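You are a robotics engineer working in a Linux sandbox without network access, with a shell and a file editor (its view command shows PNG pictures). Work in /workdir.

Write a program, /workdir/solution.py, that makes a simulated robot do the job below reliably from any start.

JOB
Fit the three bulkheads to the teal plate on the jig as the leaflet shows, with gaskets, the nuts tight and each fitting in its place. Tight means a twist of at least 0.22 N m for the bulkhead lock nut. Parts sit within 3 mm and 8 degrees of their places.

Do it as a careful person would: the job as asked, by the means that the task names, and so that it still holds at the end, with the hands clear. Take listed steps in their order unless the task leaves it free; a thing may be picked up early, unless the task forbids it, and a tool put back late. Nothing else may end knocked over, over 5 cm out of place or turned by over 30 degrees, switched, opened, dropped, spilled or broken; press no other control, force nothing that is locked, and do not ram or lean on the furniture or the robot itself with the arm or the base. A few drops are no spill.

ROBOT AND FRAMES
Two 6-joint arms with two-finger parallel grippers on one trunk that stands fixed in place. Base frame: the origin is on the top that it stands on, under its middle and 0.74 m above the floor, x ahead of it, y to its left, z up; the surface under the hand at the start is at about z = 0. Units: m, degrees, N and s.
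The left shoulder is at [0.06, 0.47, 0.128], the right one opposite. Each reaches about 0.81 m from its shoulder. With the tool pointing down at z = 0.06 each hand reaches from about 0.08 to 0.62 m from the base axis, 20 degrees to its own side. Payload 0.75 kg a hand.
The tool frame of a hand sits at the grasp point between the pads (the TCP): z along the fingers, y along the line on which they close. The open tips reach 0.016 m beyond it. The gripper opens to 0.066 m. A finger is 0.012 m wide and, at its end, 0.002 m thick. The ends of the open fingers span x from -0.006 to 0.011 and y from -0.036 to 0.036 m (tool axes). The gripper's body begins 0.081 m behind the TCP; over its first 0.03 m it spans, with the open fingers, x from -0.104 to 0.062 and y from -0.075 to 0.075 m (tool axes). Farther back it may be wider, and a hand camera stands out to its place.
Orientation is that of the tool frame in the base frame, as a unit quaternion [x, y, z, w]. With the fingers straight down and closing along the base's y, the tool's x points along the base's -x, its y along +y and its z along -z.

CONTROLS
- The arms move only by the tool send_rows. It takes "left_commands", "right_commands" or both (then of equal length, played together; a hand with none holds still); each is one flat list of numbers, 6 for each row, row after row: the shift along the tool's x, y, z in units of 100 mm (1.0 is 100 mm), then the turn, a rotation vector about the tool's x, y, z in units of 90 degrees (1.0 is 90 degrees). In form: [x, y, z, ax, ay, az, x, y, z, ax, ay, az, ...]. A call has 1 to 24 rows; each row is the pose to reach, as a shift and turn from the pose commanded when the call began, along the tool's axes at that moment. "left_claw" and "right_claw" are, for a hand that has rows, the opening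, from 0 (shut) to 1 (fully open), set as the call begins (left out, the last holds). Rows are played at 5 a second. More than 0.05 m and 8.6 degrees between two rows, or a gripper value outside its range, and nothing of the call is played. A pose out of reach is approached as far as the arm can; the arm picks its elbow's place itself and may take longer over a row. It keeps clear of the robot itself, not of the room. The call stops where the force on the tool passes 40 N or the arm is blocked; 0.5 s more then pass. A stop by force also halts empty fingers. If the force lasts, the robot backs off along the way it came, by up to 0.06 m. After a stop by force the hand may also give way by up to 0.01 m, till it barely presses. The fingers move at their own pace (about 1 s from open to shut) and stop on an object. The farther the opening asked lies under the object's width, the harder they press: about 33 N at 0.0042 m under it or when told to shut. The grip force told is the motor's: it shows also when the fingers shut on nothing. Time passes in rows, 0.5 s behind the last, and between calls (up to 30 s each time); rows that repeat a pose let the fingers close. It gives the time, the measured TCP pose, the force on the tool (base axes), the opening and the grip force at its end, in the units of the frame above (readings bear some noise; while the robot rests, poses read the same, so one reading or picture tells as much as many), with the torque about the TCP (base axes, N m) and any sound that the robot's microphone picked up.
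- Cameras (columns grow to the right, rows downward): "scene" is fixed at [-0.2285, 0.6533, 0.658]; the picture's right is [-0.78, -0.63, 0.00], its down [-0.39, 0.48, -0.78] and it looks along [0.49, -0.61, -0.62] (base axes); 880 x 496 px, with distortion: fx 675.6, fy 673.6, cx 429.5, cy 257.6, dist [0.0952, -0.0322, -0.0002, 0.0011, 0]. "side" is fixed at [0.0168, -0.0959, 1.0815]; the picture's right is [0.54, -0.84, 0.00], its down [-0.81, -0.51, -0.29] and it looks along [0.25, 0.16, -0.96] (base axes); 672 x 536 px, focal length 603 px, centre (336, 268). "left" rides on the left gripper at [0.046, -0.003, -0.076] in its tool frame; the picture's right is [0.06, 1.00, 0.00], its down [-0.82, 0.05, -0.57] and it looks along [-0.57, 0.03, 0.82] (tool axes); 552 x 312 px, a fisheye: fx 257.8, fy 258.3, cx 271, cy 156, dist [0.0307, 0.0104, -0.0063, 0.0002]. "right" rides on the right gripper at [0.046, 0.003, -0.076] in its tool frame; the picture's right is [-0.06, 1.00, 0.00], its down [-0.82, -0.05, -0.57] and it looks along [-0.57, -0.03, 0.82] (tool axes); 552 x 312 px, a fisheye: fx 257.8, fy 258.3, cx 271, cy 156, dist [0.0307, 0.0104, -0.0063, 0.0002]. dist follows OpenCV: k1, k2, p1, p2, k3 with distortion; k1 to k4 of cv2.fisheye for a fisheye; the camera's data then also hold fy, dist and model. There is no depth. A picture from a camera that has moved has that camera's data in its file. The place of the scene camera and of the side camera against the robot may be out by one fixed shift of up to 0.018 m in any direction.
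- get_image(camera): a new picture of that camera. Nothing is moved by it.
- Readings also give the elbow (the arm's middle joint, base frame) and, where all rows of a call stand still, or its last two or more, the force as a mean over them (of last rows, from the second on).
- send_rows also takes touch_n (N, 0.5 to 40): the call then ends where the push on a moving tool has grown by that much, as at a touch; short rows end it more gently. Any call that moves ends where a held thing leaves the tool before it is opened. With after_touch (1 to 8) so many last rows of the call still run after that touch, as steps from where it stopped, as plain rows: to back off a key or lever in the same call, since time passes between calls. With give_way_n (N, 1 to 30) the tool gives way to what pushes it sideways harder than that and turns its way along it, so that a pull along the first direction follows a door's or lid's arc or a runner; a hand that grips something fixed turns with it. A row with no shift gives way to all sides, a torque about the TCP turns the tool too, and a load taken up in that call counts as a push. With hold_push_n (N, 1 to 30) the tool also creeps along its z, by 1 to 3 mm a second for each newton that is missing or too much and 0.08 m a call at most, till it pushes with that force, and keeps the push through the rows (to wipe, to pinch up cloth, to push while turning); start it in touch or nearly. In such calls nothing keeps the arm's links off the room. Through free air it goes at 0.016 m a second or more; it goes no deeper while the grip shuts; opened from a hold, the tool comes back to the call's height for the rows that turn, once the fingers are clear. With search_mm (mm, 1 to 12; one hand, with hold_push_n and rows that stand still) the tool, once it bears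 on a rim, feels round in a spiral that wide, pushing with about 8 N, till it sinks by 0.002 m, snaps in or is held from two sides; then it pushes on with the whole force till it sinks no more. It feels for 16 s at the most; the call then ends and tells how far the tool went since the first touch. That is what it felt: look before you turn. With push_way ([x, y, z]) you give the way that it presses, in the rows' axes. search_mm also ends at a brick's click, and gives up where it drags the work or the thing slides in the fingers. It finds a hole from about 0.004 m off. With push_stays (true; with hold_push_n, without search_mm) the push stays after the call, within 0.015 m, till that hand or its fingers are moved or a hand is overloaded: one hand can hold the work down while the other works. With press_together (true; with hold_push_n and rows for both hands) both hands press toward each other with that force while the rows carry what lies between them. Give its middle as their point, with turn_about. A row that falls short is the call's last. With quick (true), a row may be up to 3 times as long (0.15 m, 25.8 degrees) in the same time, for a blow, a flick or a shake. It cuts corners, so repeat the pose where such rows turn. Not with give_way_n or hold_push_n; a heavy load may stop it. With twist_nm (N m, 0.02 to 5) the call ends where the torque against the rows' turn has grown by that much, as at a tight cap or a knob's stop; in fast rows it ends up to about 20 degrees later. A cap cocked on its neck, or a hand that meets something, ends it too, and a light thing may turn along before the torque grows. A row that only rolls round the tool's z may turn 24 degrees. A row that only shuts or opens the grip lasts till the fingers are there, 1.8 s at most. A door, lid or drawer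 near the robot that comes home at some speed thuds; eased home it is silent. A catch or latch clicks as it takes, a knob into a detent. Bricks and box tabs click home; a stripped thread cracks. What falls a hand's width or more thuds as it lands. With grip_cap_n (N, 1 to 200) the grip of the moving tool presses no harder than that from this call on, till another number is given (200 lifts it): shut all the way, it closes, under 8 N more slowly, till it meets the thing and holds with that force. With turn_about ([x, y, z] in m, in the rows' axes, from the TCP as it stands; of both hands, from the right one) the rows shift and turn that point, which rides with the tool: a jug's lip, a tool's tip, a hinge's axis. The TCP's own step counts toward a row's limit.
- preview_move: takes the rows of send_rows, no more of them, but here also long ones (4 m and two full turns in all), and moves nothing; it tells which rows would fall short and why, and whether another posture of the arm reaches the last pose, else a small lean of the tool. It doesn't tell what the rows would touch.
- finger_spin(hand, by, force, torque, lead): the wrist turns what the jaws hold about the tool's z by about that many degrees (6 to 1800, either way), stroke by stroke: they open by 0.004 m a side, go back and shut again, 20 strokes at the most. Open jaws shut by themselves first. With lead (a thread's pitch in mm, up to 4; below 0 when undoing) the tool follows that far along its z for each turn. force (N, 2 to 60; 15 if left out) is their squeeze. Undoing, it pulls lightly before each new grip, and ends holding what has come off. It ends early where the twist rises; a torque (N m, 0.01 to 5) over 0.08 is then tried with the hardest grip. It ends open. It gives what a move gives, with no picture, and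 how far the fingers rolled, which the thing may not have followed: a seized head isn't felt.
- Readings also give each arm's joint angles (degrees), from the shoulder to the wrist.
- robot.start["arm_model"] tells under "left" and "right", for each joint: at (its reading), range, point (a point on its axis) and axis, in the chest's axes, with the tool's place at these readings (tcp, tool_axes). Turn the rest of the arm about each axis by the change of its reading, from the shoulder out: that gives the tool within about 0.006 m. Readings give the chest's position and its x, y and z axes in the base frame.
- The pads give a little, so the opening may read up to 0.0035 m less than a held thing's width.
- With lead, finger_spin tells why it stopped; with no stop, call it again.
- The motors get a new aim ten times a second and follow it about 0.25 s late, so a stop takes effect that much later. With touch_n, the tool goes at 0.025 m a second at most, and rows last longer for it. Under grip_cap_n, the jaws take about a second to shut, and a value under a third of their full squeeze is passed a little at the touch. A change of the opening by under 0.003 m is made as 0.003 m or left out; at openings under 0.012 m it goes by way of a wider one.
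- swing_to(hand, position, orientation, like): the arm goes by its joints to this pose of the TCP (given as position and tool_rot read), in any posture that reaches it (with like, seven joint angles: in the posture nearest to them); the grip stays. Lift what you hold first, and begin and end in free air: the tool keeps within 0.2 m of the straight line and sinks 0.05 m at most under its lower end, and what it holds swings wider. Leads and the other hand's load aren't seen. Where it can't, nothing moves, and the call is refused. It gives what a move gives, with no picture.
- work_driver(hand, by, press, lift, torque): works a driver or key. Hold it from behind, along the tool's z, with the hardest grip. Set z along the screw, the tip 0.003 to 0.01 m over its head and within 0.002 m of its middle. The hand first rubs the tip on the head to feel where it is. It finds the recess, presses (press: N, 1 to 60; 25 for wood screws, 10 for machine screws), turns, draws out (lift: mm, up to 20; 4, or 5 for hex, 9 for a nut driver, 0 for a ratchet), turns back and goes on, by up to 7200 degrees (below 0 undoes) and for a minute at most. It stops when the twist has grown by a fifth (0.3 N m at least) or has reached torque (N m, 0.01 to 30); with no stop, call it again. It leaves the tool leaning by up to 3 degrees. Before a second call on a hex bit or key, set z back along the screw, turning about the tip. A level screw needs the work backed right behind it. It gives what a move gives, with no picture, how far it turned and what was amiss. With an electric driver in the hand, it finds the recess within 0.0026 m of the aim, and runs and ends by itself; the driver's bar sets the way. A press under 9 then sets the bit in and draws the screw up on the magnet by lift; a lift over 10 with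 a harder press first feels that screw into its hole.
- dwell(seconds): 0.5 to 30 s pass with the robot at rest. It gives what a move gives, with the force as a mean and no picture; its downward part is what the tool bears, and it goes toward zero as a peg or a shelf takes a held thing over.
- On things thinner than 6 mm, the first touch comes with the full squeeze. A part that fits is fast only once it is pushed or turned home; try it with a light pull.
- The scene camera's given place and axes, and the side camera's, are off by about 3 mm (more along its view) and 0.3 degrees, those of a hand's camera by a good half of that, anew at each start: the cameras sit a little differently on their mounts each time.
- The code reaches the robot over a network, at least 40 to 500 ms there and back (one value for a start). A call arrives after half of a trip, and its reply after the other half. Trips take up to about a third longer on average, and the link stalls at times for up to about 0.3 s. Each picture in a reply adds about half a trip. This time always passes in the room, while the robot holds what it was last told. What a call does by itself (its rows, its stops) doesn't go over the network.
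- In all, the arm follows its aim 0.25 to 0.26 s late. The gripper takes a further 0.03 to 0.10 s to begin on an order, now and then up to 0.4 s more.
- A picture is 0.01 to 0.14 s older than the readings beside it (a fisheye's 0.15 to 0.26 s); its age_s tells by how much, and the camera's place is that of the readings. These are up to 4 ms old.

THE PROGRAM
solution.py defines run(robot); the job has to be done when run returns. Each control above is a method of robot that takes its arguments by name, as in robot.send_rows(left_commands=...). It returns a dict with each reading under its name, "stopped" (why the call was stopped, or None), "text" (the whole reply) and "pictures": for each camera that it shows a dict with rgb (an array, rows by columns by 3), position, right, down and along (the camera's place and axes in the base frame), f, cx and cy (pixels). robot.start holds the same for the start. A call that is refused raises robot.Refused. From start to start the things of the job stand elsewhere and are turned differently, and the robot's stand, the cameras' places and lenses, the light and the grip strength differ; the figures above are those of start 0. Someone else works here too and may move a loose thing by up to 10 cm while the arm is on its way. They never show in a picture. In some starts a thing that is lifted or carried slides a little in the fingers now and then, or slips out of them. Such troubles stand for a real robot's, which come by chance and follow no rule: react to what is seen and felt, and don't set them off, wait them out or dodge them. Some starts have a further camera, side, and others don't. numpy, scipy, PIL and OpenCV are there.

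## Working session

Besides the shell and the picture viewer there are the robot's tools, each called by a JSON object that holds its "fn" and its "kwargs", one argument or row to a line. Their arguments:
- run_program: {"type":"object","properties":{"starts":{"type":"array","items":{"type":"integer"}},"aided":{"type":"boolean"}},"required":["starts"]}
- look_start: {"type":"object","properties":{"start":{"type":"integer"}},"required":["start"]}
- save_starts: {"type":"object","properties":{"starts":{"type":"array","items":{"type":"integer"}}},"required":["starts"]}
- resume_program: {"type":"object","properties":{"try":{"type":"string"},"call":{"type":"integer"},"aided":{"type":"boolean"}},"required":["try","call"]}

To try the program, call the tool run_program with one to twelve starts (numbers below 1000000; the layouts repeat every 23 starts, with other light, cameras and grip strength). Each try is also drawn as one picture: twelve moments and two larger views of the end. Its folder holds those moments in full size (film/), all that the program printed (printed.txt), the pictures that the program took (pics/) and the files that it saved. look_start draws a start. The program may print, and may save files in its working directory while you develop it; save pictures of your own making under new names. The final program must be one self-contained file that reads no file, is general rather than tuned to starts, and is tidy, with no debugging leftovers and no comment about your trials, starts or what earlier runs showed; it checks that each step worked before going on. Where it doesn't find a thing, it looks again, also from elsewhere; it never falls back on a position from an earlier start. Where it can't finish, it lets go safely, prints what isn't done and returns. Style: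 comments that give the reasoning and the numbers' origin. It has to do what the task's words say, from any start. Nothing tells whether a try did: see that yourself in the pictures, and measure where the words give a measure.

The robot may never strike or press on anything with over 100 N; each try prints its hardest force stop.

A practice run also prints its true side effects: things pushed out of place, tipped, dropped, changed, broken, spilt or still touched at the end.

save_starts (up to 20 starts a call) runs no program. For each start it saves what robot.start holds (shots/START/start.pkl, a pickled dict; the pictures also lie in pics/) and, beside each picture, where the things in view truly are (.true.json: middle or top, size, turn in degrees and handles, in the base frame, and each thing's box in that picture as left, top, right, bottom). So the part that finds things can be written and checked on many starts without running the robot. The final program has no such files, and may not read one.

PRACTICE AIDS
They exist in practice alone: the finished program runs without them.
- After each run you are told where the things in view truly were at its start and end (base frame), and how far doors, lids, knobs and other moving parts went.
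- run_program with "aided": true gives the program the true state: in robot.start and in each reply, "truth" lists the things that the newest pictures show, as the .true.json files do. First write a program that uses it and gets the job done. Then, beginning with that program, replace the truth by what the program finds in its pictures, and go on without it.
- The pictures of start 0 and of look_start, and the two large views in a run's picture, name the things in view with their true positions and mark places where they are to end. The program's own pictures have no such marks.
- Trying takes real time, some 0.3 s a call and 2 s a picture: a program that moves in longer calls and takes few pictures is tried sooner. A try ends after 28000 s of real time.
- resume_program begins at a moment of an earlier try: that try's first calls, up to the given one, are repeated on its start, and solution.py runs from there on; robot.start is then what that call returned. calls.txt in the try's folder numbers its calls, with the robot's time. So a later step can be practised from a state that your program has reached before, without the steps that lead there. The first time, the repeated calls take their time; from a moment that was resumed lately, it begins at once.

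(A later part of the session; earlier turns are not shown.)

```bash
cd /workdir && cat src/d_scene.py
```

```text
# ---------------------------------------------------------------- what lies where

COUNT = dict(bulkhead=3, gasket=3, plate=1, nut=3, barb=1, pipe=1, valve=1)
FITTINGS = ("valve", "pipe", "barb")  # from left to right, as the leaflet shows them from above
WARM, DARK = ("red", "orange"), ("black", "grey")
# Blobs of these colours hint at these kinds, if their area (square mm) is plausible.
HINTS = {("teal",): dict(plate=(5000, 22000)), ("blue",): dict(pipe=(250, 4000)),
         WARM: dict(gasket=(300, 1600), valve=(25, 900)), ("white",): dict(valve=(150, 4000)),
         DARK: dict(bulkhead=(700, 5000), nut=(400, 5000), barb=(200, 5000))}
# What a colour may pass for in gloss or shadow.
ALIKE = dict(black=DARK + ("shade",), grey=DARK + ("shade",), blue=DARK + ("blue",), red=WARM, teal=("teal",),
             white=("white", "table", "shade"), shade=DARK + ("white", "table", "shade"))
# Heights (mm) of what a thing may lie on: its rest or board, or the table.
LEVELS = dict(gasket=(17, 0), plate=(20, 0))
# Headings to try for a standing part; round ones need one.
HEADINGS = dict(bulkhead=(0, 20, 40), plate=range(0, 180, 6), valve=range(0, 360, 30))
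# Other ways to rest, as the axis' angle from upright and a spin about the axis. They follow from
# the shapes: two rims touch the table, or the valve's body and an edge of its handle, or its handle alone.
TOPPLED = dict(pipe=((86.6, 0),), barb=((90, 0), (80, 0), (101, 0)), valve=((90, 67), (90, -67), (90, 0)),
               bulkhead=((108, 0), (180, 0), (180, 30)), nut=((105, 0), (180, 0)))
# The leaflet's ink, by which its stand is found. It is 0.42 m wide, 0.265 m high and leans back by 0.16 m.
INK = np.array([[" .:#".index(mark) for mark in row] for row in (
    " :....:........:::...       ",
    " .     :.   :::   .:.:    . ",
    "       .    :::   ....   .. ",
    "                            ",
    " ####:: ..: .  : .   .###:. ",
    "     .  .::::..::#:: .::##: ",
    "                            ",
    "      ..     .       ...... ",
    " .   .#:.                   ",
    "               . .          ",
    "  :  .  ..: . .###:: ###### ",
    " :##:#. ::#.:  .::##.:::::: ",
    "          ..:               ",
    "                            ")], np.float32)
PLAY = np.array([0.4 * MM, 0.4 * MM, 0.3 * MM, 0.3 * DEG, 0.3 * DEG, 1.5 * DEG])  # of a part in its seat, one sigma
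TOP = np.mgrid[-0.12:0.62:0.006, -0.75:0.75:0.006, 0:1].reshape(3, -1).T  # a grid over the table


def upright(part):
    return part.T[2, 2] > np.cos(25 * DEG)


def looseness(part):
    """How far (one sigma) a part that lies about may be from where it is thought to be."""
    if abs(part.T[2, 2]) < 0.9:
        return np.array([20 * MM, 20 * MM, (5 if part.perched else 2) * MM, 4 * DEG, 4 * DEG, 20 * DEG])
    height = 5 if part.perched or part.kind in FITTINGS else 0.2  # fittings may stand on an 8 mm board
    tilt = 4 if part.perched else 0.2
    return np.array([20 * MM, 20 * MM, height * MM, tilt * DEG, tilt * DEG, (20 if part.kind in HEADINGS else 0.01) * DEG])


def in_reach_zone(points):
    """The top in front of the robot, without the arms' and the trunk's feet."""
    x, y = points[..., 0], abs(points[..., 1])
    return (-0.12 < x) & (x < 0.62) & (y < 0.75) & (np.hypot(x - 0.06, y - 0.47) > 0.1) & (np.hypot(x, y) > 0.06)


def colours_of(view, names):
    """The pixels whose nearest colour of the palette is one of these, with the table as white."""
    if view.colours is None:
        rows, columns = np.indices(view.free.shape)[:, ::4, ::4].reshape(2, -1)
        on_top = in_reach_zone(view.at_height(np.c_[columns, rows], 0)) & view.free[rows, columns]
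        logs = view.logs[rows, columns][on_top if on_top.sum() > 50 else view.free[rows, columns]]
        table = np.median(logs[logs[:, 2] >= np.percentile(logs[:, 2], 60)], 0)
        off = (view.logs - table + LOG_COLOUR[0]).astype(np.float32)[:, :, None] - LOG_COLOUR.astype(np.float32)
        view.colours = np.where(view.free, ((off ** 2).sum(3) - 2.5 * off.mean(3) ** 2).argmin(2), -1)
    return np.isin(view.colours, [COLOUR[name] for name in names]).astype(np.uint8)


def filled(view, part, others):
    """The share of the part's face that is in sight and has about its colour."""
    left, top, width, height = cv2.boundingRect(hull(view, part.points()))
    step = int(np.sqrt(width * height) / 30) + 1
    pixels = np.mgrid[left:left + width:step, top:top + height:step].reshape(2, -1).T
    pixels = pixels[view.shows(pixels)]
    rays = view.rays(pixels)
    depth, colour, who = cast([part], view.eye, rays)
    clear, good = depth < cast(others, view.eye, rays)[0] + 5 * MM, np.zeros(len(pixels), bool)
    for name, alike in ALIKE.items():
        good |= (colour == COLOUR[name]) & (colours_of(view, alike)[pixels[:, 1], pixels[:, 0]] > 0)
    return (good & clear).sum() / max((who == 0).sum(), 1)


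def hull(view, points):
    return cv2.convexHull(view.project(points).round().astype(np.int32))


def find_leaflet(views):
    """Points all over the leaflet's face: slides its ink along each plane that it may stand in."""
    up, across = np.meshgrid(np.linspace(0.965, 0.035, len(INK)), np.arange(0.55, -0.55, -0.015), indexing="ij")
    strip, inks, best = np.stack([0.16 * up, across, 0.265 * up], -1), [], (0, np.zeros((0, 3)))
    for view in views:
        thin = cv2.morphologyEx(view.logs.mean(2), cv2.MORPH_BLACKHAT, np.ones((21, 21), np.uint8))
        inks.append(cv2.GaussianBlur(np.minimum(thin, 0.7) * view.free, (0, 0), 3).astype(np.float32))
    for x in np.arange(0.3, 0.62, 0.01):
        for heading in np.arange(-24, 25, 3) * DEG:
            points = apply(pose(x * X, heading * Z), strip)
            seen = sum(sample(ink, view.project(points)) for view, ink in zip(views, inks))
            scores = cv2.matchTemplate(seen, INK, cv2.TM_CCOEFF_NORMED)[0]
            if scores.max() > best[0]:
                best = scores.max(), points[:, scores.argmax():scores.argmax() + INK.shape[1]].reshape(-1, 3)
    return best


class Scene:
    """Finds and follows the parts, and calibrates the arms on them as a Kalman filter would."""

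    def __init__(self, robot, arms):
        self.robot, self.arms = robot, arms
        self.jig, self.loose, self.built, self.leaflet = None, [], [], np.zeros((0, 3))
        self.votes = np.zeros((3, len(TOP)))  # how often each spot was seen, as wood, and as bare table
        # The filter's state: the errors of both arms, then the pose of the jig.
        self.doubt = np.diag(np.r_[ARM_DOUBT, ARM_DOUBT, 0.05, 0.05, 1e-5, 1e-5, 1e-5, 0.2] ** 2)
        for arm in arms:
            picture = robot.start["pictures"][arm.name]
            arm.given_mount = arm.mount = inverse(arm.chain(arm.q)[0]) @ camera_pose(picture)
            arm.sight = View(picture, arm, arm.q, arm.mount)  # for working out what a pose would show
            self.find_mount(arm.sight)

    def everything(self):
        return ([self.jig] if self.jig else []) + self.built + self.loose + [arm.held for arm in self.arms if arm.held]

    @staticmethod
    def find_mount(view):
        """The camera sits up to some millimetres off its given place; the open fingers tell by how much."""
        arm, shift = view.arm, np.zeros(3)
        if arm.mount is not arm.given_mount or view.gap < OPEN - 1 * MM:
            return
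        for reach in (9, 6, 4, 2):
            edges = view.finger_edges()
            found = view.match(edges, reach)
            for _ in range(3):
                misfit, slope = view.misfit(found["own"], found)
                weighted = slope.T / (1 + (3 * misfit / reach) ** 2)
                shift += np.linalg.solve(weighted @ slope + np.eye(3) / 0.005 ** 2, weighted @ misfit)
                view.T = pose(shift) @ arm.given_mount
        if (abs(misfit) < 0.8).sum() > 0.7 * len(edges):
            arm.mount = view.T

    def photo(self, arm):
        picture = self.robot.get_image(camera=arm.name)["pictures"][arm.name]
        view = View(picture, arm, arm.unchain(camera_pose(picture) @ inverse(arm.given_mount)), arm.mount)
        self.find_mount(view)
        self.place(view)
        return view

    def block(self, arm):
        return np.arange(len(ARM_DOUBT)) + self.arms.index(arm) * len(ARM_DOUBT)

    def place(self, view):
        """Gives the view its pose, and forgets the part of the arm's error that was another posture's."""
        arm, rest = view.arm, self.block(view.arm)[POSTURE_REST]
        arm.errors[POSTURE_REST] = self.doubt[rest] = self.doubt[:, rest] = 0
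        self.doubt[rest, rest] = ARM_DOUBT[POSTURE_REST] ** 2
        view.T = arm.tool(view.q) @ arm.mount
        if arm.held:
            arm.held.T = arm.tool(view.q) @ arm.hold

    def influence(self, view):
        """How the twists of the camera and of the jig depend on the filter's state."""
        G, to_camera = np.zeros((12, len(self.doubt))), lever(view.T[:3, :3] @ -inverse(view.arm.mount)[:3, 3])
        G[:6, self.block(view.arm)], G[6:, -6:] = to_camera @ view.arm.sensitivity(view.q), np.eye(6)
        return G

    def keep(self, G, before, twists, after):
        """Hands what a fit found out about the camera and the jig on to the filter's state."""
        gain = self.doubt @ G.T @ np.linalg.inv(before)
        self.doubt -= gain @ (before - after) @ gain.T
        self.doubt = (self.doubt + self.doubt.T) / 2
        for arm in self.arms:
            arm.errors += gain[self.block(arm)] @ twists

    def calibrate(self, view):
        """Learns from the jig and from what is built on it, if the view shows enough. Tells whether it did."""
        parts, camera, G = [self.jig] + self.built, view.T, self.influence(view)
        for part in self.built:
            part.T = self.jig.T @ part.seat
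        before, poses = G @ self.doubt @ G.T, [part.T for part in parts]
        outlines = [view.outline(part, self.everything()) for part in parts]
        counts = [len(edges) for edges in outlines]
        view.score = 0
        if sum(counts) < 30:
            return False
        # The built parts go with the jig, but for their play.
        tied = block_diag(np.eye(6), np.vstack([lever((part.T - self.jig.T)[:3, 3]) for part in parts]))
        doubt = tied @ before @ tied.T + np.diag(np.r_[np.zeros(12), np.tile(PLAY, len(self.built))] ** 2)
        spread = np.sqrt(np.trace(before[3:6, 3:6]) + np.trace(before[6:9, 6:9]) / norm(self.jig.centre() - view.eye) ** 2)
        shift, _ = view.best_shift(np.concatenate(outlines), np.clip(3 * spread * view.focal[0], 4, 30))
        twists, after = fit(view, parts, self.everything(), doubt, (6, 4, 2, 2), [shift] * len(parts))
        view.score = np.average([part.score for part in parts], weights=counts)
        if view.score < 0.4:
            view.T = camera
            for part, T in zip(parts, poses):
                part.T = T
            return False
        self.keep(G, before, twists[:12], after[:12, :12])
        return True

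    def in_hand(self, view, fresh=False):
        """Measures how the held part sits in the fingers. Later views only count if it has clearly slid."""
        def measure(swivel, scale, reach):
            part.T, part.score = tool @ pose(TIPS, swivel * DEG * Y) @ pose(-TIPS) @ arm.hold, 0.0
            edges, slack = view.outline(part, others), lever((part.T - tool @ pose(TIPS))[:3, 3]) @ axes * sigmas * scale
            if len(edges) >= 12:
                fit(view, [part], others, block_diag(1e-12 * np.eye(6), slack @ slack.T), (5, 3, 2), [view.best_shift(edges, reach)[0]])
            return part.score * (part.score > 0.6 * part.fair), inverse(tool) @ part.T

        arm, part, others = view.arm, view.arm.held, self.everything()
        tool = view.T @ inverse(arm.mount)
        part.T, axes = tool @ arm.hold, block_diag(tool[:3, :3], tool[:3, :3])
        # The pads set it sideways; it may slide between them and swivel about the fingertips.
        sigmas = np.array([0.8 * MM, 0.4 * MM, 0.8 * MM, 0.5 * DEG, 1 * DEG, (2 if part.kind in HEADINGS else 0.01) * DEG])
        as_was, was = view.rate(part, others), arm.hold
        score, hold = max([(as_was, arm.hold)] + ([measure(0, 1, 6)] if fresh else []), key=lambda entry: entry[0])
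        swivels = (0, -12, 12, -24, 24, -36, 36) if score < part.fair else (0,)
        slid = [measure(swivel, [4, 1, 4, 1, 4, 2], 15) for swivel in swivels]
        _, arm.hold = max([(score + 0.25, hold)] + slid, key=lambda entry: entry[0])
        part.T = tool @ arm.hold
        part.score = view.rate(part, others)
        if arm.hold is not was:
            note("hold" if arm.hold is hold else "SLID", as_was, part.score, twist_between(was, arm.hold) / np.repeat([MM, DEG], 3))

    def learn(self, view, parts):
        """Fits the camera and the given loose parts together and keeps what that tells."""
        G = self.influence(view)[:6]
        before = G @ self.doubt @ G.T
        doubt = block_diag(before, *[np.diag(looseness(part) ** 2) for part in parts])
        twists, after = fit(view, parts, self.everything(), doubt, (3, 2))
        self.keep(G, before, twists[:6], after[:6, :6])

    def trial(self, view, part, reach, doubt=None):
        """Moves one part to where the picture shows it, if that is within so many pixels, and scores it."""
        G, camera, others = self.influence(view)[:6], view.T, self.everything()
        edges, part.score = view.outline(part, others), 0.0
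        if len(edges) >= 12:
            doubt = block_diag(G @ self.doubt @ G.T, np.diag((looseness(part) if doubt is None else doubt) ** 2))
            fit(view, [part], others, doubt, (5, 3, 2), [view.best_shift(edges, reach)[0]])
        view.T = camera
        return part.score

    def blobs(self, view, colours):
        """Middle (pixels) and area (square mm) of the patches of these colours that nothing known explains."""
        mask, known = colours_of(view, colours), np.zeros(view.free.shape, np.uint8)
        rows, columns = np.nonzero(cv2.dilate(mask, np.ones((7, 7), np.uint8)))
        _, colour, who = cast(self.everything(), view.eye, view.rays(np.c_[columns, rows]))
        known[rows, columns] = (who >= 0) & np.isin(colour, [COLOUR[name] for name in colours + ("shade",)])
        mask[cv2.dilate(known, np.ones((7, 7), np.uint8)) > 0] = 0
        _, _, stats, middles = cv2.connectedComponentsWithStats(mask)
        for pixels, middle in zip(stats[1:, cv2.CC_STAT_AREA], middles[1:]):
            spot = view.at_height(middle, 0.015)[0]
            distance = norm(spot - view.eye)
            printed = len(self.leaflet) and cv2.pointPolygonTest(hull(view, self.leaflet), tuple(middle), False) > 0
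            if pixels >= 10 and in_reach_zone(spot) and distance < 0.55 and not printed:
                yield middle, pixels * (distance / view.focal[0] / MM) ** 2

    def guesses(self, view, kind, colours, middle, fallen):
        """The part in each of its resting poses, with its coloured piece at the blob's middle.

        A fallen one may have toppled, and may have landed on the work or on a board."""
        rests, levels = [pose(turn=heading * DEG * Z) for heading in HEADINGS.get(kind, (0,))], LEVELS.get(kind, (0,))
        if fallen:
            rests += [pose(turn=heading * DEG * Z) @ pose(turn=tilt * DEG * Y) @ pose(turn=spin * DEG * Z)
                      for tilt, spin in TOPPLED.get(kind, ()) for heading in range(0, 360 if tilt < 180 else 1, 20)]
            spot = view.at_height(middle, 0.03)[0]
            if (abs(apply(inverse(self.jig.T), spot))[:2] < [0.16, 0.065]).all():
                levels += (19, 28, 38, 50)
            elif norm((self.boards() - spot)[:, :2]).min(initial=FAR) < 25 * MM:
                levels += (8, 16)
        coloured = np.vstack([solid.points for solid in SHAPES[kind] if solid.colour in [COLOUR[name] for name in colours]])
        for rest in rests:
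            for level in levels:
                part = Part(kind, rest, level not in LEVELS.get(kind, (0,)))
                part.T = raised(rest, level * MM - part.points()[:, 2].min())
                anchor = apply(part.T, (coloured.min(0) + coloured.max(0)) / 2)
                part.T = pose(view.at_height(middle, anchor[2])[0] - anchor) @ part.T
                yield part

    def best_of(self, view, guesses, share=0.8):
        """The guess that fits the picture best, of those with such a share of them in sight."""
        ranked = []
        for part in guesses:
            if view.shows(view.project(part.points())).mean() > share:
                edges = view.outline(part)
                if len(edges) >= 20:
                    ranked.append((view.best_shift(edges, view.pixels(part, 12 * MM))[1], part))
        ranked = [part for rating, part in sorted(ranked, key=lambda entry: -entry[0]) if rating > 0.3]
        best = [part for kind in SHAPES for part in [part for part in ranked if part.kind == kind][:2]]
        return max(best, key=lambda part: self.trial(view, part, view.pixels(part, 12 * MM)), default=None)

    def find_jig(self, view):
        """Any ring of the pockets' size may be any of the three; the jig lies about across the robot."""
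        rings = [view.at_height(middle, 24 * MM)[0] * [1, 1, 0] for middle, area in self.blobs(view, WARM) if 150 < area < 2000]
        jig = self.best_of(view, (Part("jig", pose(ring, heading * DEG * Z) @ pose(x * MM * X))
                                  for ring in rings for x in STATIONS for heading in range(-114, -65, 6)), 0.7)
        self.jig = jig if jig and jig.score > 0.6 else None

    def in_sight(self, view, part):
        return (norm(part.centre() - view.eye) < 0.5 and view.shows(view.project(part.points())).mean() > 0.8
                and len(view.outline(part, self.everything())) > 0.8 * len(view.outline(part)))

    def missing(self):
        kinds = [part.kind for part in self.everything()]
        return [kind for kind, count in COUNT.items() if kinds.count(kind) < count]

    def notice(self, views):
        """Takes in what pictures show of the loose parts: standing ones first, fallen ones if any are missing."""
        self.confirm(views)
        for fallen in (False, True):
            sought = self.missing() if fallen else COUNT
            for view in views:
                self.place(view)
                for colours, kinds in HINTS.items():
                    for middle, area in list(self.blobs(view, colours)):
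                        fitting = [kind for kind, (least, most) in kinds.items() if kind in sought and least < area < most]
                        part = self.best_of(view, (guess for kind in fitting for guess in self.guesses(view, kind, colours, middle, fallen)))
                        if part and part.score > part.fair and filled(view, part, self.everything()) > 0.65:
                            self.add(part.seen_in(view))
            self.confirm(views)

    def recognise(self, view, part):
        """A list of the part as this view shows it, or an empty one. From afar nut and bulkhead look alike."""
        guesses = [Part(part.kind, part.T, part.perched)]
        if part.kind in ("nut", "bulkhead") and upright(part):
            guesses += [Part(kind, part.T @ pose(turn=heading * DEG * Z), part.perched)
                        for kind, heading in (("nut", 0), ("bulkhead", 20), ("bulkhead", 40))]
        again = self.best_of(view, guesses, 0.5)
        return [again.seen_in(view)] if again and again.score > 0.6 * again.fair and filled(view, again, []) > 0.5 else []

    def confirm(self, views):
        """Keeps each loose part that most of the views with it in sight bear out, as the best of them shows it."""
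        for part in list(self.loose):
            found, expected = [], []
            for view in views:
                self.place(view)
                if self.in_sight(view, part):
                    expected.append(view)
            self.loose.remove(part)
            for view in expected:
                self.place(view)
                found += self.recognise(view, part)
            if 2 * len(found) > len(expected) or not expected:
                self.add(max(found or [part], key=Part.worth))

    def add(self, part):
        """Of two parts on one spot only the better seen one is real."""
        rivals = [other for other in self.loose if norm((other.centre() - part.centre())[:2]) < 35 * MM]
        if all(other.worth() < part.worth() for other in rivals):
            self.loose = [other for other in self.loose if other not in rivals] + [part]

    def at_seat(self, view, kind, seat):
        """The part as the view shows it, in its seat or hung up at some height over it."""
        tries = [Part(kind, raised(self.jig.T @ seat, lift * MM), True) for lift in (0, 6, 12, 18, 24)]
        for k, part in enumerate(tries):
            doubt = np.array([MM, MM, 2 * MM, DEG, DEG, 2 * DEG]) * ([2, 2, 1.5, 4, 4, 2] if k else 1)
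            if kind == "valve":  # nothing but the grip has set its heading
                doubt[5] = 10 * DEG
                part.T = max((part.T @ pose(turn=turn * DEG * Z) for turn in range(-24, 25, 4)),
                             key=lambda T: view.rate(Part(kind, T), self.everything()))
            self.trial(view, part, 9 if k else 4, doubt)
            part.score *= filled(view, part, self.everything()) > 0.6
        note("at seat", np.array([part.score for part in tries] + [0.0]) * 10)
        # The tries that are hung up have more freedom to fit, so they have to be clearly better.
        return max(tries, key=lambda part: part.score + 0.2 * (part is tries[0])).seen_in(view)

    def boards(self, rim=20 * MM):
        """Points on the wooden boards, taken to be so high at the rim; along the middle may be 28 mm pegs."""
        seen, wood, _ = self.votes
        boards = (wood > 0.5 * seen) & (seen > 0) & (abs(apply(inverse(self.jig.T), TOP)[:, :2]) > [0.15, 0.055]).any(1)
        inland = cKDTree(TOP[~boards]).query(TOP[boards])[0]
        return TOP[boards] + np.where(inland > 15 * MM, 28 * MM, rim)[:, None] * Z

    def vote(self, view):
        pixels = view.project(TOP + 8 * MM * Z)
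        seen = np.nonzero(view.shows(pixels) & (norm(TOP - view.eye) < 0.5))[0]
        column, row = pixels[seen].round().astype(int).T
        self.votes[:, seen] += [np.ones(len(seen)), colours_of(view, ["wood"])[row, column],
                                colours_of(view, ["table", "white", "shade"])[row, column]]
```

```bash
cd /workdir && cat src/e_plan.py
```

```text
# ---------------------------------------------------------------- how to take and carry things

# How a kind is held: the height of the fingertips over its underside and its width there (mm),
# the turns (degrees) that look the same in its seat, and how far the hand may lean there.
# Nuts are spun and fittings pushed along the fingers, so for them it may not lean.
Handling = namedtuple("Handling", "tips width symmetry leans")
HANDLING = dict(bulkhead=Handling(13, 27.7, 60, (0, 15, 30)), gasket=Handling(0.5, 7.5, 15, (0, 15, 30)),
                plate=Handling(0, 58, 180, (0, 15, 30, 40)), nut=Handling(6.5, 40, 15, (0,)),
                barb=Handling(50, 17.7, 15, (0,)), pipe=Handling(76, 28.5, 15, (0,)), valve=Handling(69, 29, 360, (0,)))
FOOT = Handling(15, 20, 15, ())  # a toppled fitting may also be moved by its foot
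Plan = namedtuple("Plan", "rating arm grip goal seats")  # the tool in the part's frame, and the part at its goal
WALL = 18 * MM  # from a gasket's middle to the middle of its wall
RAISING = (55, -45, 65, -55, 75)  # leans for standing a part up: the rest of the right angle is the lean of the pick
ROOMY = 12 * MM  # more clearance than this is not worth having


def column(x, y, radius, top):
    """Points on the lid of an upright cylinder."""
    grid = np.mgrid[-radius:radius:0.008, -radius:radius:0.008].reshape(2, -1).T
    return np.insert(grid[norm(grid) < radius] + [x, y], 2, top, 1)


# The trunk's foot and pole, and the arms' feet and waists, as the pictures show them.
ROBOT = np.vstack([column(0, 0, 0.057, 0.04), column(0, 0, 0.04, 0.1), column(-0.02, 0, 0.03, 0.15)]
                  + [column(0.06, y, radius, top) for y in (0.47, -0.47) for radius, top in ((0.1, 0.02), (0.06, 0.15))])


def hand_boxes(gap):
    """Boxes (tool frame; least and greatest x, |y| and z) round the fingers, rail, mount and camera."""
    pad = gap / 2 / MM
    fingers = [[[-1 - 0.34 * up, pad, -200], [10 + 0.21 * up, pad + 2 + 0.4 * up, 16 - low]]
               for low, up in ((0, 10), (10, 22), (22, 40), (40, 62))]
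    return np.array(fingers + [[[-35, 0, -200], [35, 75, -48]], [[-104, 0, -200], [0, 32, -81]], [[0, 0, -200], [62, 24, -60]]]) * MM


def clearance(T, boxes, obstacles):
    """How near the boxes come to an obstacle with the tool at T."""
    near = apply(inverse(T), obstacles[norm(obstacles - apply(T, -0.05 * Z)) < 0.19])
    near[:, 1] = abs(near[:, 1])
    return min(norm(np.maximum(np.maximum(low - near, near - high), 0)).min(initial=1) for low, high in boxes)


def opening(kind):
    return min(OPEN, (HANDLING[kind].width + (11 if kind == "gasket" else 22)) * MM)


def grips(part, lean):
    """Tool poses in the part's frame that hold it with the fingers leaning so far from its axis."""
    if part.kind == "plate":
        spins = (0, 180)
    elif part.kind == "valve" and upright(part):  # the fingers keep off the handle
        spins = [side + spin for side in (0, 180) for spin in (0, -15, 15, -30, 30)]
    else:
        spins = range(0, 360, 15)
    # A gasket goes oval between the fingers, so it is taken by its wall, with one finger inside.
    # A nut has to be on the axis that the wrist spins about.
    shifts, heights = dict(gasket=(WALL * Y, -WALL * Y), nut=(TIPS * X,)).get(part.kind, (0,)), [HANDLING[part.kind].tips]
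    if not upright(part):  # the fingers cross its axis, nearer to its end, and have to get well past it
        shifts, heights = (6 * MM * Z,), [min(heights[0] + 11, part.height / MM - 6)]
        heights += [FOOT.tips] * (part.kind in FITTINGS and abs(lean) >= 90)
    return [pointing_down(height * MM * Z, spin * DEG, lean * DEG) @ pose(shift - TIPS)
            for spin in spins for shift in shifts for height in heights]


def turned(T, step):
    return [T @ pose(turn=turn * DEG * Z) for turn in range(0, 360, step)]


class Planner:
    """Chooses arms, grips, ways and places that keep the hand clear of everything."""

    def __init__(self, scene):
        self.scene, self.arms = scene, scene.arms
        self.ridge = 0.0  # heading of the ridge that the gaskets lie on

    def obstacles(self, but=(), rim=20 * MM):
        """Points on all that is known to stand about. The plate's rest is 20 mm high, the other boards 8."""
        parts = [part for part in [self.scene.jig] + self.scene.built + self.scene.loose if part and part not in but]
        boards = [self.scene.boards(rim)] if rim and self.scene.jig else []
        return np.vstack([ROBOT, self.scene.leaflet] + [part.points() for part in parts] + boards)

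    @staticmethod
    def rater(arm, kind, obstacles):
        """A function that rates tool poses: by their clearance, less a little for awkward postures."""
        boxes, known = hand_boxes(opening(kind)), {}
        body = np.array([[x, y, box_[1, 2]] for box_ in boxes[4:] for x in box_[:, 0] for y in (box_[1, 1], -box_[1, 1])])

        def rate(T):
            key = (T + 1e-7).round(4).tobytes()
            if key not in known:
                known[key] = -1
                if arm.reaches(T) and arm.reaches(raised(T, 0.045)) and apply(T, body)[:, 2].min() > 10 * MM:
                    q = arm.unchain(T)
                    room = min(clearance(T, boxes, obstacles), ROOMY)
                    awkward = (q[5] / (150 * DEG)) ** 2 + (q[3] / (60 * DEG)) ** 2 + 1.5 * (norm(arm.wrist(q)) / STEADY) ** 20
                    known[key] = room / ROOMY - 0.1 * awkward if room > 2 * MM else -1
            return known[key]
        return rate

    def pickups(self, arm, part, lean):
        """Rated grips by which the arm can take the part where it lies."""
        on_board = part.kind in LEVELS and part.T[2, 3] > 10 * MM and not part.perched
        if part.kind == "gasket" and on_board:
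            part.T = pose(part.T[:3, 3], self.ridge * Z)
        rim = None if on_board or part.perched else (20 if part.kind == "bulkhead" else 8) * MM
        rate, rated = self.rater(arm, part.kind, self.obstacles([part], rim)), []
        for grip in grips(part, lean):
            T = part.T @ grip
            across_ridge = part.kind != "gasket" or not on_board or abs(grip[1, 1]) > 0.999
            if abs(T[2, 1]) < np.sin(12 * DEG) and T[2, 2] < -np.cos(47 * DEG) and across_ridge and rate(T) > -1:
                rated.append((rate(T) - abs(lean) / 50, grip))
        return sorted(rated, key=lambda entry: -entry[0])

    @staticmethod
    def serves(arm, T):
        """Whether the arm is to work on the jig at T: steadily, or for want of a nearer one."""
        return arm.reaches(T) and (norm(arm.wrist(arm.unchain(T))) < STEADY or arm.side * T[1, 3] > 0)

    def to_seat(self, arm, part, grips, seat):
        """The ways to set the part into its seat with these rated grips."""
        low = [self.scene.jig] + [other for other in self.scene.built if other.kind not in FITTINGS]
        rate, goals = self.rater(arm, part.kind, self.obstacles([part] + low, None)), turned(seat, HANDLING[part.kind].symmetry)
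        return [Plan(rating + rate(goal @ grip), arm, grip, goal, True) for rating, grip in grips for goal in goals
                if -grip[2, 2] > np.cos((max(HANDLING[part.kind].leans) + 14) * DEG) and rate(goal @ grip) > -1
                and self.serves(arm, goal @ grip)]

    def spots(self, part):
        """Bare places on the table, the roomy ones between the arms first."""
        seen, _, bare = self.scene.votes
        obstacles = self.obstacles([part])
        blocked = np.vstack([obstacles[obstacles[:, 2] < 0.1], TOP[(bare < 0.3 * seen) | (seen == 0)]])[:, :2]
        spots = np.mgrid[0.06:0.42:0.015, -0.42:0.43:0.015, 0:1].reshape(3, -1).T
        room = cKDTree(blocked).query(spots[:, :2])[0]
        if part.kind == "plate":  # it is put down across the robot, as it lay
            room = np.min([cKDTree(blocked).query(spots[:, :2] + [0, y])[0] for y in np.linspace(-0.1, 0.1, 7)], 0) - 5 * MM
        order = np.argsort(0.15 * abs(spots[:, 1]) - np.minimum(room, 0.06))
        return spots[order][room[order] > 33 * MM]

    def to_spot(self, arm, part, grips, seat=None):
        """The ways to stand the part on the first spot where the hand has room and an arm could take it on to the seat."""
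        def takes_on(other, spot):
            handling = HANDLING[part.kind]
            start, end = (pointing_down(at + (handling.tips + 40) * MM * Z, -other.side * 80 * DEG, max(handling.leans) * DEG / 2)
                          for at in (spot, seat[:3, 3]))
            return other.reaches(raised(start, 0.04)) and self.serves(other, end)

        rate = self.rater(arm, part.kind, self.obstacles([part]))
        for spot in self.spots(part) if grips else ():
            if norm((spot - arm.shoulder)[:2]) < 0.75 and (seat is None or any(takes_on(other, spot) for other in self.arms)):
                goals = turned(pose(spot, 90 * DEG * Z), 180 if part.kind == "plate" else 30)
                plans = [Plan(rating + rate(goal @ grip), arm, grip, goal, False)
                         for rating, grip in grips[:6] for goal in goals if rate(goal @ grip) > 0.3]
                if plans:
                    return plans
        return []

    def to_lie(self, arm, part, grips):
        """The ways to lay a toppled part down again so that the arm has room to stand it up."""
        obstacles = self.obstacles([part])
        rate = self.rater(arm, part.kind, obstacles)
        lying = pose(-np.r_[part.centre()[:2], part.points()[:, 2].min()]) @ part.T
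        for spot in self.spots(part)[::7] if grips else ():
            plans = []
            for turn in range(0, 360, 30) if 0.2 < norm((spot - arm.shoulder)[:2]) < 0.5 else ():
                laid = Part(part.kind, pose(spot, turn * DEG * Z) @ lying)
                ways = [Plan(rating + rate(laid.T @ grip), arm, grip, laid.T, False) for rating, grip in grips if rate(laid.T @ grip) > 0.3]
                if ways and cKDTree(laid.points()[:, :2]).query(obstacles[:, :2])[0].min() > 25 * MM:
                    plans += ways * any(self.to_spot(arm, laid, self.pickups(arm, laid, lean)) for lean in RAISING[:2])
            if plans:
                return plans
        return []

    def for_loose(self, part, seat):
        """The best plan to take a part to its seat; else to hand it over or stand it up on the table; else None."""
        plans = [plan for arm in self.arms for lean in (HANDLING[part.kind].leans if upright(part) else ())
                 for plan in self.to_seat(arm, part, self.pickups(arm, part, lean), seat)]
        for onward in (seat, None):
            for lean in (0, 15, 30) if upright(part) else RAISING:
                plans = plans or [plan for arm in self.arms for plan in self.to_spot(arm, part, self.pickups(arm, part, lean), onward)]
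        for lean in () if upright(part) else (90, -90, 75, -75, 105, -105):
            plans = plans or [plan for arm in self.arms for plan in self.to_lie(arm, part, self.pickups(arm, part, lean))]
        return max(plans, key=lambda plan: plan.rating, default=None)

    def for_held(self, arm, seat, to_seat=True):
        """The same for a part as it sits in the fingers."""
        part, grips = arm.held, [(0, inverse(arm.hold))]
        plans = to_seat and self.to_seat(arm, part, grips, seat)
        if arm.hold[2, 2] < -np.cos((max(RAISING) + 8) * DEG):
            plans = plans or self.to_spot(arm, part, grips, seat) or self.to_spot(arm, part, grips)
        plans = plans or self.to_lie(arm, part, grips)
        return max(plans, key=lambda plan: plan.rating, default=None)

    def way(self, arm, T):
        """The lowest route to T that keeps the hand and its load clear, or else the clearest."""
        # A tall fitting that stands loose may have been moved by 0.1 m since it was last seen.
        tall = [column(*part.T[:2, 3], 0.1, part.height)[::3] for part in self.scene.loose if part.kind in FITTINGS and upright(part)]
        boxes, obstacles, rated = hand_boxes(OPEN), np.vstack([self.obstacles()] + tall), []
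        load = apply(arm.hold, arm.held.cloud) if arm.held else TIPS[None]
        if arm.held:
            boxes = np.r_[boxes, [[[load[:, 0].min(), 0, -0.2], [load[:, 0].max(), abs(load[:, 1]).max(), load[:, 2].max()]]]]
        for height in np.arange(0.08, 0.32, 0.03):
            for reach in (0.6, 0.42, 0.33):
                route = arm.route(T, height, reach)
                room = min((min(clearance(T, boxes, obstacles), apply(T, load)[:, 2].min()) for T in map(arm.tool, route[1])), default=1)
                if room > 22 * MM:
                    return route
                rated.append((room, route))
        return max(rated, key=lambda entry: entry[0])[1]
```

```bash
cd /workdir && cat src/f_job.py
```

```text
# ---------------------------------------------------------------- the job

# Heights (mm) over the table of each kind's underside: where it first meets its seat, and where it ends.
ENTRY = dict(bulkhead=24, gasket=50, plate=50, nut=50, barb=53, pipe=53, valve=53)
SEATED = dict(bulkhead=18, gasket=26, plate=30, nut=38, barb=32, pipe=32, valve=32)
THREAD, STROKE = 2 * MM, 170 * DEG  # the nut's advance in a turn, and the wrist's turn in one go
NUT_RISE = 6.2 * MM  # a nut drops onto the stub to so high over the plate
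TIGHT = 0.36  # N m as read: the 0.22 asked, 0.05 of the joint's friction, and a margin. The pads roll off at 0.7.
# The leaflet's steps; stations count from the left, and the jig's x points to the right.
STEPS = ([("bulkhead", k) for k in range(3)] + [("gasket", k) for k in range(3)] + [("plate", 1)]
         + [("nut", k) for k in range(3)] + [("barb", 2), ("pipe", 1), ("valve", 0)])


def heading(T):
    return np.arctan2(-T[0, 1], T[1, 1])


class Job:
    def __init__(self, robot):
        self.robot = robot
        self.arms = [Arm(robot, "left"), Arm(robot, "right")]
        self.scene = Scene(robot, self.arms)
        self.planner = Planner(self.scene)
        self.parked, self.vantages = set(), {}
        self.misses = 0  # how often the part in the hand has missed its seat
        self.unseen = None  # the arm, part and seat, from when a part is let go there till it has been looked at

    # -- getting about

    def move(self, arm, T, **options):
        """To T on a clear way, with the other arm out of it."""
        for other in self.arms:
            if other is not arm:
                self.park(other)
        self.parked.discard(arm)
        arm.travel(self.planner.way(arm, T), **options)

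    def park(self, arm):
        if arm not in self.parked:
            arm.travel(self.planner.way(arm, pointing_down([0.3, 0.5 * arm.side, 0.25], 0)))
            self.parked.add(arm)

    def let_go(self, arm, part):
        """Opens a little and draws the fingers back till they are past the part."""
        arm.held = None
        arm.set_gap(min(arm.gap + 12 * MM, OPEN), 3)
        arm.go(arm.tool() @ pose(-(part.height - HANDLING[part.kind].tips * MM + 12 * MM) * Z), 0.01)

    # -- looking round

    def vantage_points(self, arm):
        """Poses 0.26 m up, the spots of the table that the arm serves, and which pose shows which."""
        if arm not in self.vantages:
            spots = np.mgrid[-0.05:0.52:0.02, -0.02:0.66:0.02, 0:1].reshape(3, -1).T * [1, arm.side, 1]
            spots = spots[in_reach_zone(spots) & (norm((spots - arm.shoulder)[:, :2]) < 0.6)]
            corners = spots[:, None] + np.array([[25, 25, 0], [-25, -25, 0], [-25, 25, 0], [25, -25, 0], [15, 15, 95], [-15, -15, 95]]) * MM
            poses, shown = [], []
            for x, y, turn in np.mgrid[0.02:0.36:0.08, 0.08:0.6:0.08, -150:91:30].reshape(3, -1).T:
                T = pointing_down([x, y * arm.side, 0.26], turn * arm.side * DEG)
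                if arm.reaches(T) and min(np.hypot(x, y), np.hypot(x - 0.06, y - 0.47)) > 0.19 and abs(arm.unchain(T)[5]) < 130 * DEG:
                    arm.sight.T = T @ arm.mount
                    seen = arm.sight.shows(arm.sight.project(corners.reshape(-1, 3))).reshape(len(spots), -1).all(1)
                    poses.append(T)
                    shown.append(seen & (norm(spots - arm.sight.eye) < 0.45))
            self.vantages[arm] = poses, spots, np.array(shown), np.zeros(len(poses))
        return self.vantages[arm]

    def sweep(self, arm, count, near=None):
        """Pictures that together show the arm's side of the table, or the part of it near a point.

        Poses that were used before count less, so that a second sweep looks from elsewhere."""
        poses, spots, shown, used = self.vantage_points(arm)
        wanted = np.ones(len(spots)) if near is None else np.exp(-(norm((spots - near)[:, :2]) / 0.1) ** 2)
        chosen, views = [], []
        for _ in range(count):
            best = np.argmax(shown @ wanted / (1 + used))
            used[best] += 1
            wanted[shown[best]] *= 0.2
            chosen.append(poses[best])
        while chosen:
            T = chosen.pop(int(np.argmin([abs(arm.angles(T) - arm.q).max() for T in chosen])))
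            self.move(arm, T, gap=OPEN)
            views.append(self.scene.photo(arm))
        return views

    def take_in(self, views):
        scene = self.scene
        for view in views:
            if not scene.jig:
                scene.find_jig(view)
        if not scene.jig:
            return
        for view in views:
            scene.place(view)
            scene.calibrate(view)
        for view in views:
            scene.place(view)
            scene.vote(view)
        if not len(scene.leaflet):
            scene.leaflet = find_leaflet(views)[1]
        scene.notice(views)
        note("seen", str(scene.missing()), len(scene.loose))
        on_ridge = np.array([part.T[:2, 3] for part in scene.loose if part.kind == "gasket" and part.T[2, 3] > 10 * MM and not part.perched])
        if len(on_ridge) > 1:
            along = np.linalg.svd(on_ridge - on_ridge.mean(0))[2][0]
            self.planner.ridge = np.arctan2(along[1], along[0])

    def look_for(self, kinds, near=None):
        """Looks ever wider, and from ever other places, until none of these kinds is missing."""
        for count in ((2, 3) if near is not None else ()) + (9, 9, 9):
            if set(kinds) & set(self.scene.missing()):
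                arms = self.arms if count == 9 else [min(self.arms, key=lambda arm: norm(arm.shoulder - near))]
                self.take_in([view for arm in arms for view in self.sweep(arm, count, None if count == 9 else near)])

    def look_closely(self, arm, part):
        """Learns the part's place exactly, or raises Lost if it is no longer about where it was."""
        scene, view = self.scene, self.scene.photo(arm)
        scene.loose.remove(part)
        found = scene.recognise(view, part)
        note("closely", *[(f.kind, round(f.score, 2)) for f in found], *[(f.T - part.T)[:3, 3] * 1e3 for f in found])
        if not found or found[0].kind != part.kind or found[0].score < 0.7 * part.fair:
            scene.notice([view])
            raise Lost(part)
        part.T = found[0].T
        scene.learn(view, [part])
        scene.loose.append(part.seen_in(view))

    def look_aslant(self, arm, part, turn_from=None):
        """A picture of a part on the jig from 35 degrees off its axis, which shows its height and tilt."""
        rate = self.planner.rater(arm, "plate", self.planner.obstacles())
        poses = [pointing_down(part.centre(), turn * DEG) @ pose([0.05, 0, -0.065 - part.height / 4]) for turn in range(0, 360, 30)]
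        poses += [raised(T, 0.04) for T in poses]
        other_side = [0 if turn_from is None else min(norm(twist_between(turn_from, T)[3:]), 1.5) / 2 for T in poses]
        ratings = [rate(T) - norm(twist_between(arm.tool(), T)[3:]) / 10 - 2 * T[2, 3] for T in poses]
        self.move(arm, poses[np.argmax(np.add(ratings, other_side))], gap=OPEN)
        view = self.scene.photo(arm)
        self.scene.calibrate(view)
        return view

    # -- taking and putting down

    def pick(self, arm, part, grip):
        """Comes down in two stages with a look before each, shuts, and checks what it has got."""
        scene, handling = self.scene, HANDLING[part.kind]
        back = (part.height - handling.tips * MM if upright(part) else 25 * MM) + 12 * MM
        self.move(arm, part.T @ grip @ pose(-(back + 0.035) * Z), gap=OPEN)
        self.look_closely(arm, part)
        arm.go(part.T @ grip @ pose(-back * Z), 0.012)
        self.look_closely(arm, part)
        arm.settle(part.T @ grip @ pose(-back * Z), TIPS, 1 * MM, 2.5 * MM)
        if part.kind == "gasket":  # the inner finger has to be in place before it comes down
            arm.set_gap(opening(part.kind), 2)
        arm.go(part.T @ grip, 0.012, gap=opening(part.kind))
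        arm.settle(part.T @ grip, TIPS, 1 * MM, (0.6 if part.kind == "gasket" else 1.2) * MM)
        arm.set_gap(0, 5, grip_cap_n=200)
        note("gripped", part.kind, arm.gap * 1e3, arm.reply[arm.name + "_finger_force"], (inverse(part.T @ grip) @ arm.tool())[:3, 3] * 1e3)
        scene.loose.remove(part)
        width = FOOT.width if part.kind in FITTINGS and grip[2, 3] < 40 * MM else handling.width
        if not -4 * MM < arm.gap - width * MM < 2 * MM:  # the pads give by up to 3.5 mm
            arm.set_gap(max(opening(part.kind), min(arm.gap + 10 * MM, OPEN)), 3)
            arm.go(arm.tool() @ pose(-back * Z), 0.01)
            raise Lost(part)
        arm.held, arm.hold, arm.grip_gap, self.misses = part, inverse(arm.tool()) @ part.T, arm.gap, 0
        arm.hold[1, 3] -= apply(arm.hold @ grip, TIPS)[1]  # the pads have centred it
        arm.go(raised(arm.tool(), 0.03), 0.01)  # far enough to clear a peg
        scene.in_hand(scene.photo(arm), True)

    def set_down(self, arm, goal):
        """Lowers the held part till it touches the table. Does nothing if it has slid so that a new plan is needed."""
        part, hold = arm.held, arm.hold
        self.move(arm, raised(goal, 0.025) @ inverse(hold))
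        view = self.scene.photo(arm)
        self.scene.calibrate(view)
        self.scene.in_hand(view)
        if norm(twist_between(hold, arm.hold)[3:]) > 6 * DEG:
            return
        arm.go(raised(goal, 8 * MM) @ inverse(arm.hold), 0.01)
        left = arm.press(raised(goal, -12 * MM) @ inverse(arm.hold), 0)
        note("set down", left * 1e3 - 12)
        part.T, part.perched, part.score = goal, False, 1.0
        self.scene.loose.append(part)
        self.let_go(arm, part)

    # -- assembling

    def axis(self, kind, seat):
        """The seat in the base frame, centred on the stubs as they stand within their play."""
        goal, stubs = self.scene.jig.T @ seat, [part.T[:2, 3] for part in self.scene.built if part.kind == "bulkhead"]
        if kind == "plate":
            goal[:2, 3] = np.mean(stubs, 0)
        elif kind != "bulkhead":
            goal[:2, 3] = min(stubs, key=lambda stub: norm(stub - goal[:2, 3]))
        return goal

    def over(self, arm, seat, height):
        """The tool pose that has the held part's underside so high (mm) over the table, in line with its seat.

        After a miss it tries a millimetre to one side, then to another."""
        goal = self.axis(arm.held.kind, seat)
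        goal[2, 3] = height * MM
        aside = apply(pose(turn=self.misses * 120 * DEG * Z), X) * (self.misses > 1) * MM
        return pose(aside) @ goal @ inverse(arm.hold)

    def line_up(self, arm, seat):
        """Brings the held part to 4 mm over where it enters, by pictures that show both it and the jig."""
        scene, part = self.scene, arm.held
        high = self.over(arm, seat, ENTRY[part.kind] + 25)
        if part.kind == "plate":  # it would hide the jig, so the first look is from beside it
            beside = [pose(side * scene.jig.T[:3, 1]) @ high for side in (0.06, -0.06)]
            self.move(arm, max(beside, key=arm.reaches))
            scene.calibrate(scene.photo(arm))
            arm.go(self.over(arm, seat, ENTRY[part.kind] + 25), 0.02)
        elif norm(twist_between(arm.tool(), high)[:2]) < 0.01:
            arm.go(high, 0.01)
        else:
            self.move(arm, high)
        for look in range(5):
            view = scene.photo(arm)
            was = arm.tool()
            scene.calibrate(view)
            note("calibrated", (arm.tool() - was)[:3, 3] * 1e3)
            if look == 0:  # lower down, the edges of the seat get mixed up with the part's own
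                scene.in_hand(view)
            T = self.over(arm, seat, ENTRY[part.kind] + 4)
            off = twist_between(arm.tool() @ arm.hold, T @ arm.hold)
            note("line up", view.score, part.score, off / np.repeat([MM, DEG], 3))
            if look and norm(off[:2]) < 0.6 * MM and abs(off[5]) < 0.6 * DEG:
                return
            if look == 0:
                arm.go(T, 0.01)
            arm.settle(T, arm.hold[:3, 3], 0.45 * MM)

    def insert(self, arm, seat):
        """Lowers the held part into its seat and tells by the depth whether it went in."""
        kind = arm.held.kind
        if kind == "gasket":  # as low as the inner finger can go, which is to the top of the stub
            T = self.over(arm, seat, ENTRY[kind])
            T = raised(T, 50.5 * MM - apply(T, TIPS)[2])
            arm.go(T, 0.004)
            arm.settle(T, arm.hold[:3, 3], 0.5 * MM, 0.6 * MM)
            return True
        T = self.over(arm, seat, SEATED[kind])
        # Lightly at first, since a part that has missed would only be pushed askew in the fingers.
        left = arm.press(T, 0 if kind == "nut" else 5 + 5 * self.misses)
        note("inserted", left * 1e3)
        if left > dict(bulkhead=2.5, plate=3).get(kind, 10.5) * MM:
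            return False
        if kind in FITTINGS:  # a firm push takes it home
            note("firmly", arm.press(raised(T, -3 * MM), 20) * 1e3 - 3)
        return True

    def push_gasket(self, arm, part, centre_it):
        """The gasket clings to the stub; a fingertip on either side slides it down."""
        def tips_at(height, turn=0):
            T = pointing_down(np.r_[part.T[:2, 3], height * MM], facing + turn, lean)
            return T @ pose(-TIPS - 2 * MM * X)  # the lowest bit of the slanted fingertips

        facing, lean = heading(arm.tool()), np.arccos(min(-arm.tool()[2, 2], 1))
        arm.go(raised(arm.tool(), max(58 * MM - apply(arm.tool(), TIPS)[2], 0)), 0.01)
        for turn in (np.sign(arm.q[5]) * arm.side * 80 * DEG, 0) if centre_it else ():
            if arm.reaches(tips_at(60, turn)):
                arm.go(tips_at(60, turn), 0.01, gap=62 * MM)
                arm.go(tips_at(45, turn), 0.005)
                arm.settle(tips_at(45, turn), TIPS)
                arm.set_gap(42 * MM, 4)
                arm.go(tips_at(60, turn), 0.005, gap=62 * MM)
        arm.go(tips_at(58), 0.01, gap=35 * MM)
        arm.settle(tips_at(58), TIPS, 0.8 * MM)
        left = arm.press(tips_at(30.8), 25)
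        note("pushed", left * 1e3)
        arm.go(tips_at(65), 0.01)

    def screw(self, arm, part):
        """Runs the nut down from where it rests on the thread, stroke by stroke, and tightens it."""
        turned, free, start_rise = 0, True, np.clip(part.T[2, 3] - SEATED["nut"] * MM, 0, NUT_RISE)
        for _ in range(14):
            arm.roll(max(arm.side * arm.q[5] - STROKE / 2, -STROKE), 22 * DEG, 50 * MM)
            rise = max(start_rise - turned / (2 * np.pi) * THREAD, 0)
            height = (SEATED["nut"] + HANDLING["nut"].tips) * MM + TIPS[2] + rise
            arm.settle(pointing_down(np.r_[part.T[:2, 3], height], heading(arm.tool())), 0 * Z, 1 * MM, 1 * MM)
            if not free and self.tighten(arm):
                part.tight = True
                arm.set_gap(52 * MM, 3)
                return arm.go(raised(arm.tool(), 0.025), 0.01)
            # A light grip slips at about 0.25 N m, so meeting the plate at speed does no harm.
            start = arm.q[5]
            free = arm.roll(STROKE, (20 if rise > 1.3 * THREAD else 10) * DEG, 0, grip_cap_n=10, twist_nm=0.13)
            free, turned = free and arm.twist() < 0.16, turned + abs(arm.q[5] - start)
            note("stroke", turned / DEG, arm.twist(), arm.gap * 1e3, (arm.tool() - part.T)[:2, 3] * 1e3)
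        self.let_go(arm, part)

    @staticmethod
    def tighten(arm):
        """With the hardest grip, in steps that let the twist be read. Tells whether it is tight."""
        arm.roll(0, 1, 0, grip_cap_n=200)
        for _ in range(14):
            arm.roll((2 if arm.twist() < 0.2 else 1) * DEG, 1 * DEG)
            note("tighten", arm.twist(), arm.gap * 1e3)
            if arm.twist() > TIGHT:
                return True
        return False

    def inspect(self):
        """Books the part last let go as built if a picture shows it in its seat, else as loose where it is."""
        scene, (arm, part, seat), first = self.scene, self.unseen, None
        if arm.gap < arm.grip_gap + 3 * MM:  # the work on it was cut short
            self.let_go(arm, part)
        part.T, floor = scene.jig.T @ seat, scene.jig.solids
        for _ in range(2):
            scene.loose.append(part)  # so that the hand keeps clear of it
            try:
                view = self.look_aslant(arm, part, first)
            finally:
                scene.loose.remove(part)
            if part.kind == "bulkhead":  # no light gets into the gap round it
                scene.jig.solids = floor + [Solid("black", 18, 18.1, hexagon(46, seat[0, 3] / MM))]
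            found, first = scene.at_seat(view, part.kind, seat), arm.tool()
            off = twist_between(scene.jig.T @ seat, found.T)
            note("placed", part.kind, found.score, off / np.repeat([MM, DEG], 3))
            if found.score > 0.3 and norm(off[:3]) < 3 * MM and norm(off[3:]) < 5 * DEG and (part.kind != "nut" or part.tight):
                part.seat, part.T, self.unseen = seat, scene.jig.T @ seat, None
                scene.built.append(part)
                return True
            scene.jig.solids = floor
        self.unseen = None
        if found.score < 0.4:
            raise Lost(part)
        scene.loose.append(found)
        return False

    def finish(self, part, seat):
        """Takes up a gasket or nut that is on its stub but not down."""
        at = self.axis(part.kind, seat)[:3, 3]
        arm = min(self.arms, key=lambda arm: norm(arm.shoulder - at))
        self.move(arm, pointing_down(at + 0.07 * Z, -arm.side * 80 * DEG), gap=OPEN)
        self.scene.calibrate(self.scene.photo(arm))
        self.scene.loose.remove(part)
        part.T, self.unseen = raised(self.axis(part.kind, seat), part.T[2, 3] - at[2]), (arm, part, seat)
        if part.kind == "nut":
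            self.screw(arm, part)
        else:
            self.push_gasket(arm, part, part.T[2, 3] > 44 * MM)

    def fetch(self, kind, seat):
        """Picks up a loose part of that kind, or works on one that is already on the stub."""
        scene, goal = self.scene, self.scene.jig.T @ seat
        if not any(part.kind == kind for part in scene.loose):
            self.look_for([kind])
        # Any surplus ones are mistakes, most likely the worst seen.
        needed = COUNT[kind] - sum(part.kind == kind for part in scene.built)
        parts = sorted((part for part in scene.loose if part.kind == kind), key=Part.worth, reverse=True)[:needed]
        for part in parts if kind in ("gasket", "nut") else ():
            if norm((part.T - goal)[:2, 3]) < (8 if kind == "gasket" else 3) * MM and upright(part):
                return self.finish(part, seat)
        # What lies on the work comes first; then left parts serve left stations.
        for part in sorted(parts, key=lambda part: (not part.perched, -part.T[1, 3])):
            plan = self.planner.for_loose(part, goal)
            if plan:
                note("take", kind, plan.arm.name, plan.seats, plan.rating, part.T[:3, 3], heading_of(part.T @ plan.grip), plan.goal[:3, 3], heading_of(plan.goal @ plan.grip))
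                return self.pick(plan.arm, part, plan.grip)
        scene.loose = [part for part in scene.loose if part not in parts]  # to be looked at afresh
        raise Trouble(f"found no {kind} that can be taken")

    def deliver(self, arm, seat):
        """Takes the held part to its seat, or else to a place from which it can get there."""
        part, plan = arm.held, self.planner.for_held(arm, self.scene.jig.T @ seat, self.misses < 4)
        if not plan:
            raise Trouble(f"found no place for the {part.kind}")
        if not plan.seats:
            note("to spot", plan.goal[:3, 3], heading_of(plan.goal @ plan.grip))
            return self.set_down(arm, plan.goal)
        seat = inverse(self.scene.jig.T) @ plan.goal
        self.line_up(arm, seat)
        if not self.insert(arm, seat):
            self.misses += 1
            return
        arm.held, part.T, self.unseen = None, self.axis(part.kind, seat), (arm, part, seat)
        if part.kind == "nut":
            part.T = raised(part.T, NUT_RISE)
            self.screw(arm, part)
        elif part.kind == "gasket":
            arm.set_gap(opening(part.kind), 3)
            self.push_gasket(arm, part, False)
        else:
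            self.let_go(arm, part)

    def fit_part(self, kind, station):
        """Does whatever the state of things calls for, until a picture has shown the part in its seat."""
        seat = pose([STATIONS[station] * MM, 0, SEATED[kind] * MM], -90 * DEG * Z * (kind == "valve"))  # handle to the robot
        lost, troubles = None, 0
        for _ in range(40):
            holder = next((arm for arm in self.arms if arm.held), None)
            try:
                if lost:
                    lost, near = None, lost.centre()
                    self.look_for([kind], near)
                elif self.unseen:
                    if self.inspect():
                        return
                elif holder:
                    self.deliver(holder, seat)
                else:
                    self.fetch(kind, seat)
            except Lost as trouble:
                lost = trouble.part
                note("LOST", lost.kind, lost.centre())
            except (Trouble, self.robot.Refused) as trouble:
                note("TROUBLE", str(trouble))
                troubles += 1
                if troubles == 4:
                    raise
        raise Trouble(f"the {kind} could not be fitted")

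    def clear_off(self):
        """Puts down what is still held and takes both hands away."""
        for arm in sorted(self.arms, key=lambda arm: arm in self.parked):
            for _ in range(3):
                try:
                    plan = arm.held and self.planner.for_held(arm, None, False)
                    if plan:
                        self.set_down(arm, plan.goal)
                    self.park(arm)
                    break
                except (Trouble, self.robot.Refused) as trouble:
                    print("While clearing off:", trouble)


def run(robot):
    job = Job(robot)
    try:
        job.look_for(COUNT)
        if not job.scene.jig:
            raise Trouble("the jig is not to be seen")
        for kind, station in STEPS[len(job.scene.built):]:
            job.fit_part(kind, station)
    except (Trouble, robot.Refused) as trouble:
        print(f"Stopped: {trouble}. Not done:", ", ".join(f"{kind} at station {station + 1}" for kind, station in STEPS[len(job.scene.built):]))
    job.clear_off()
```

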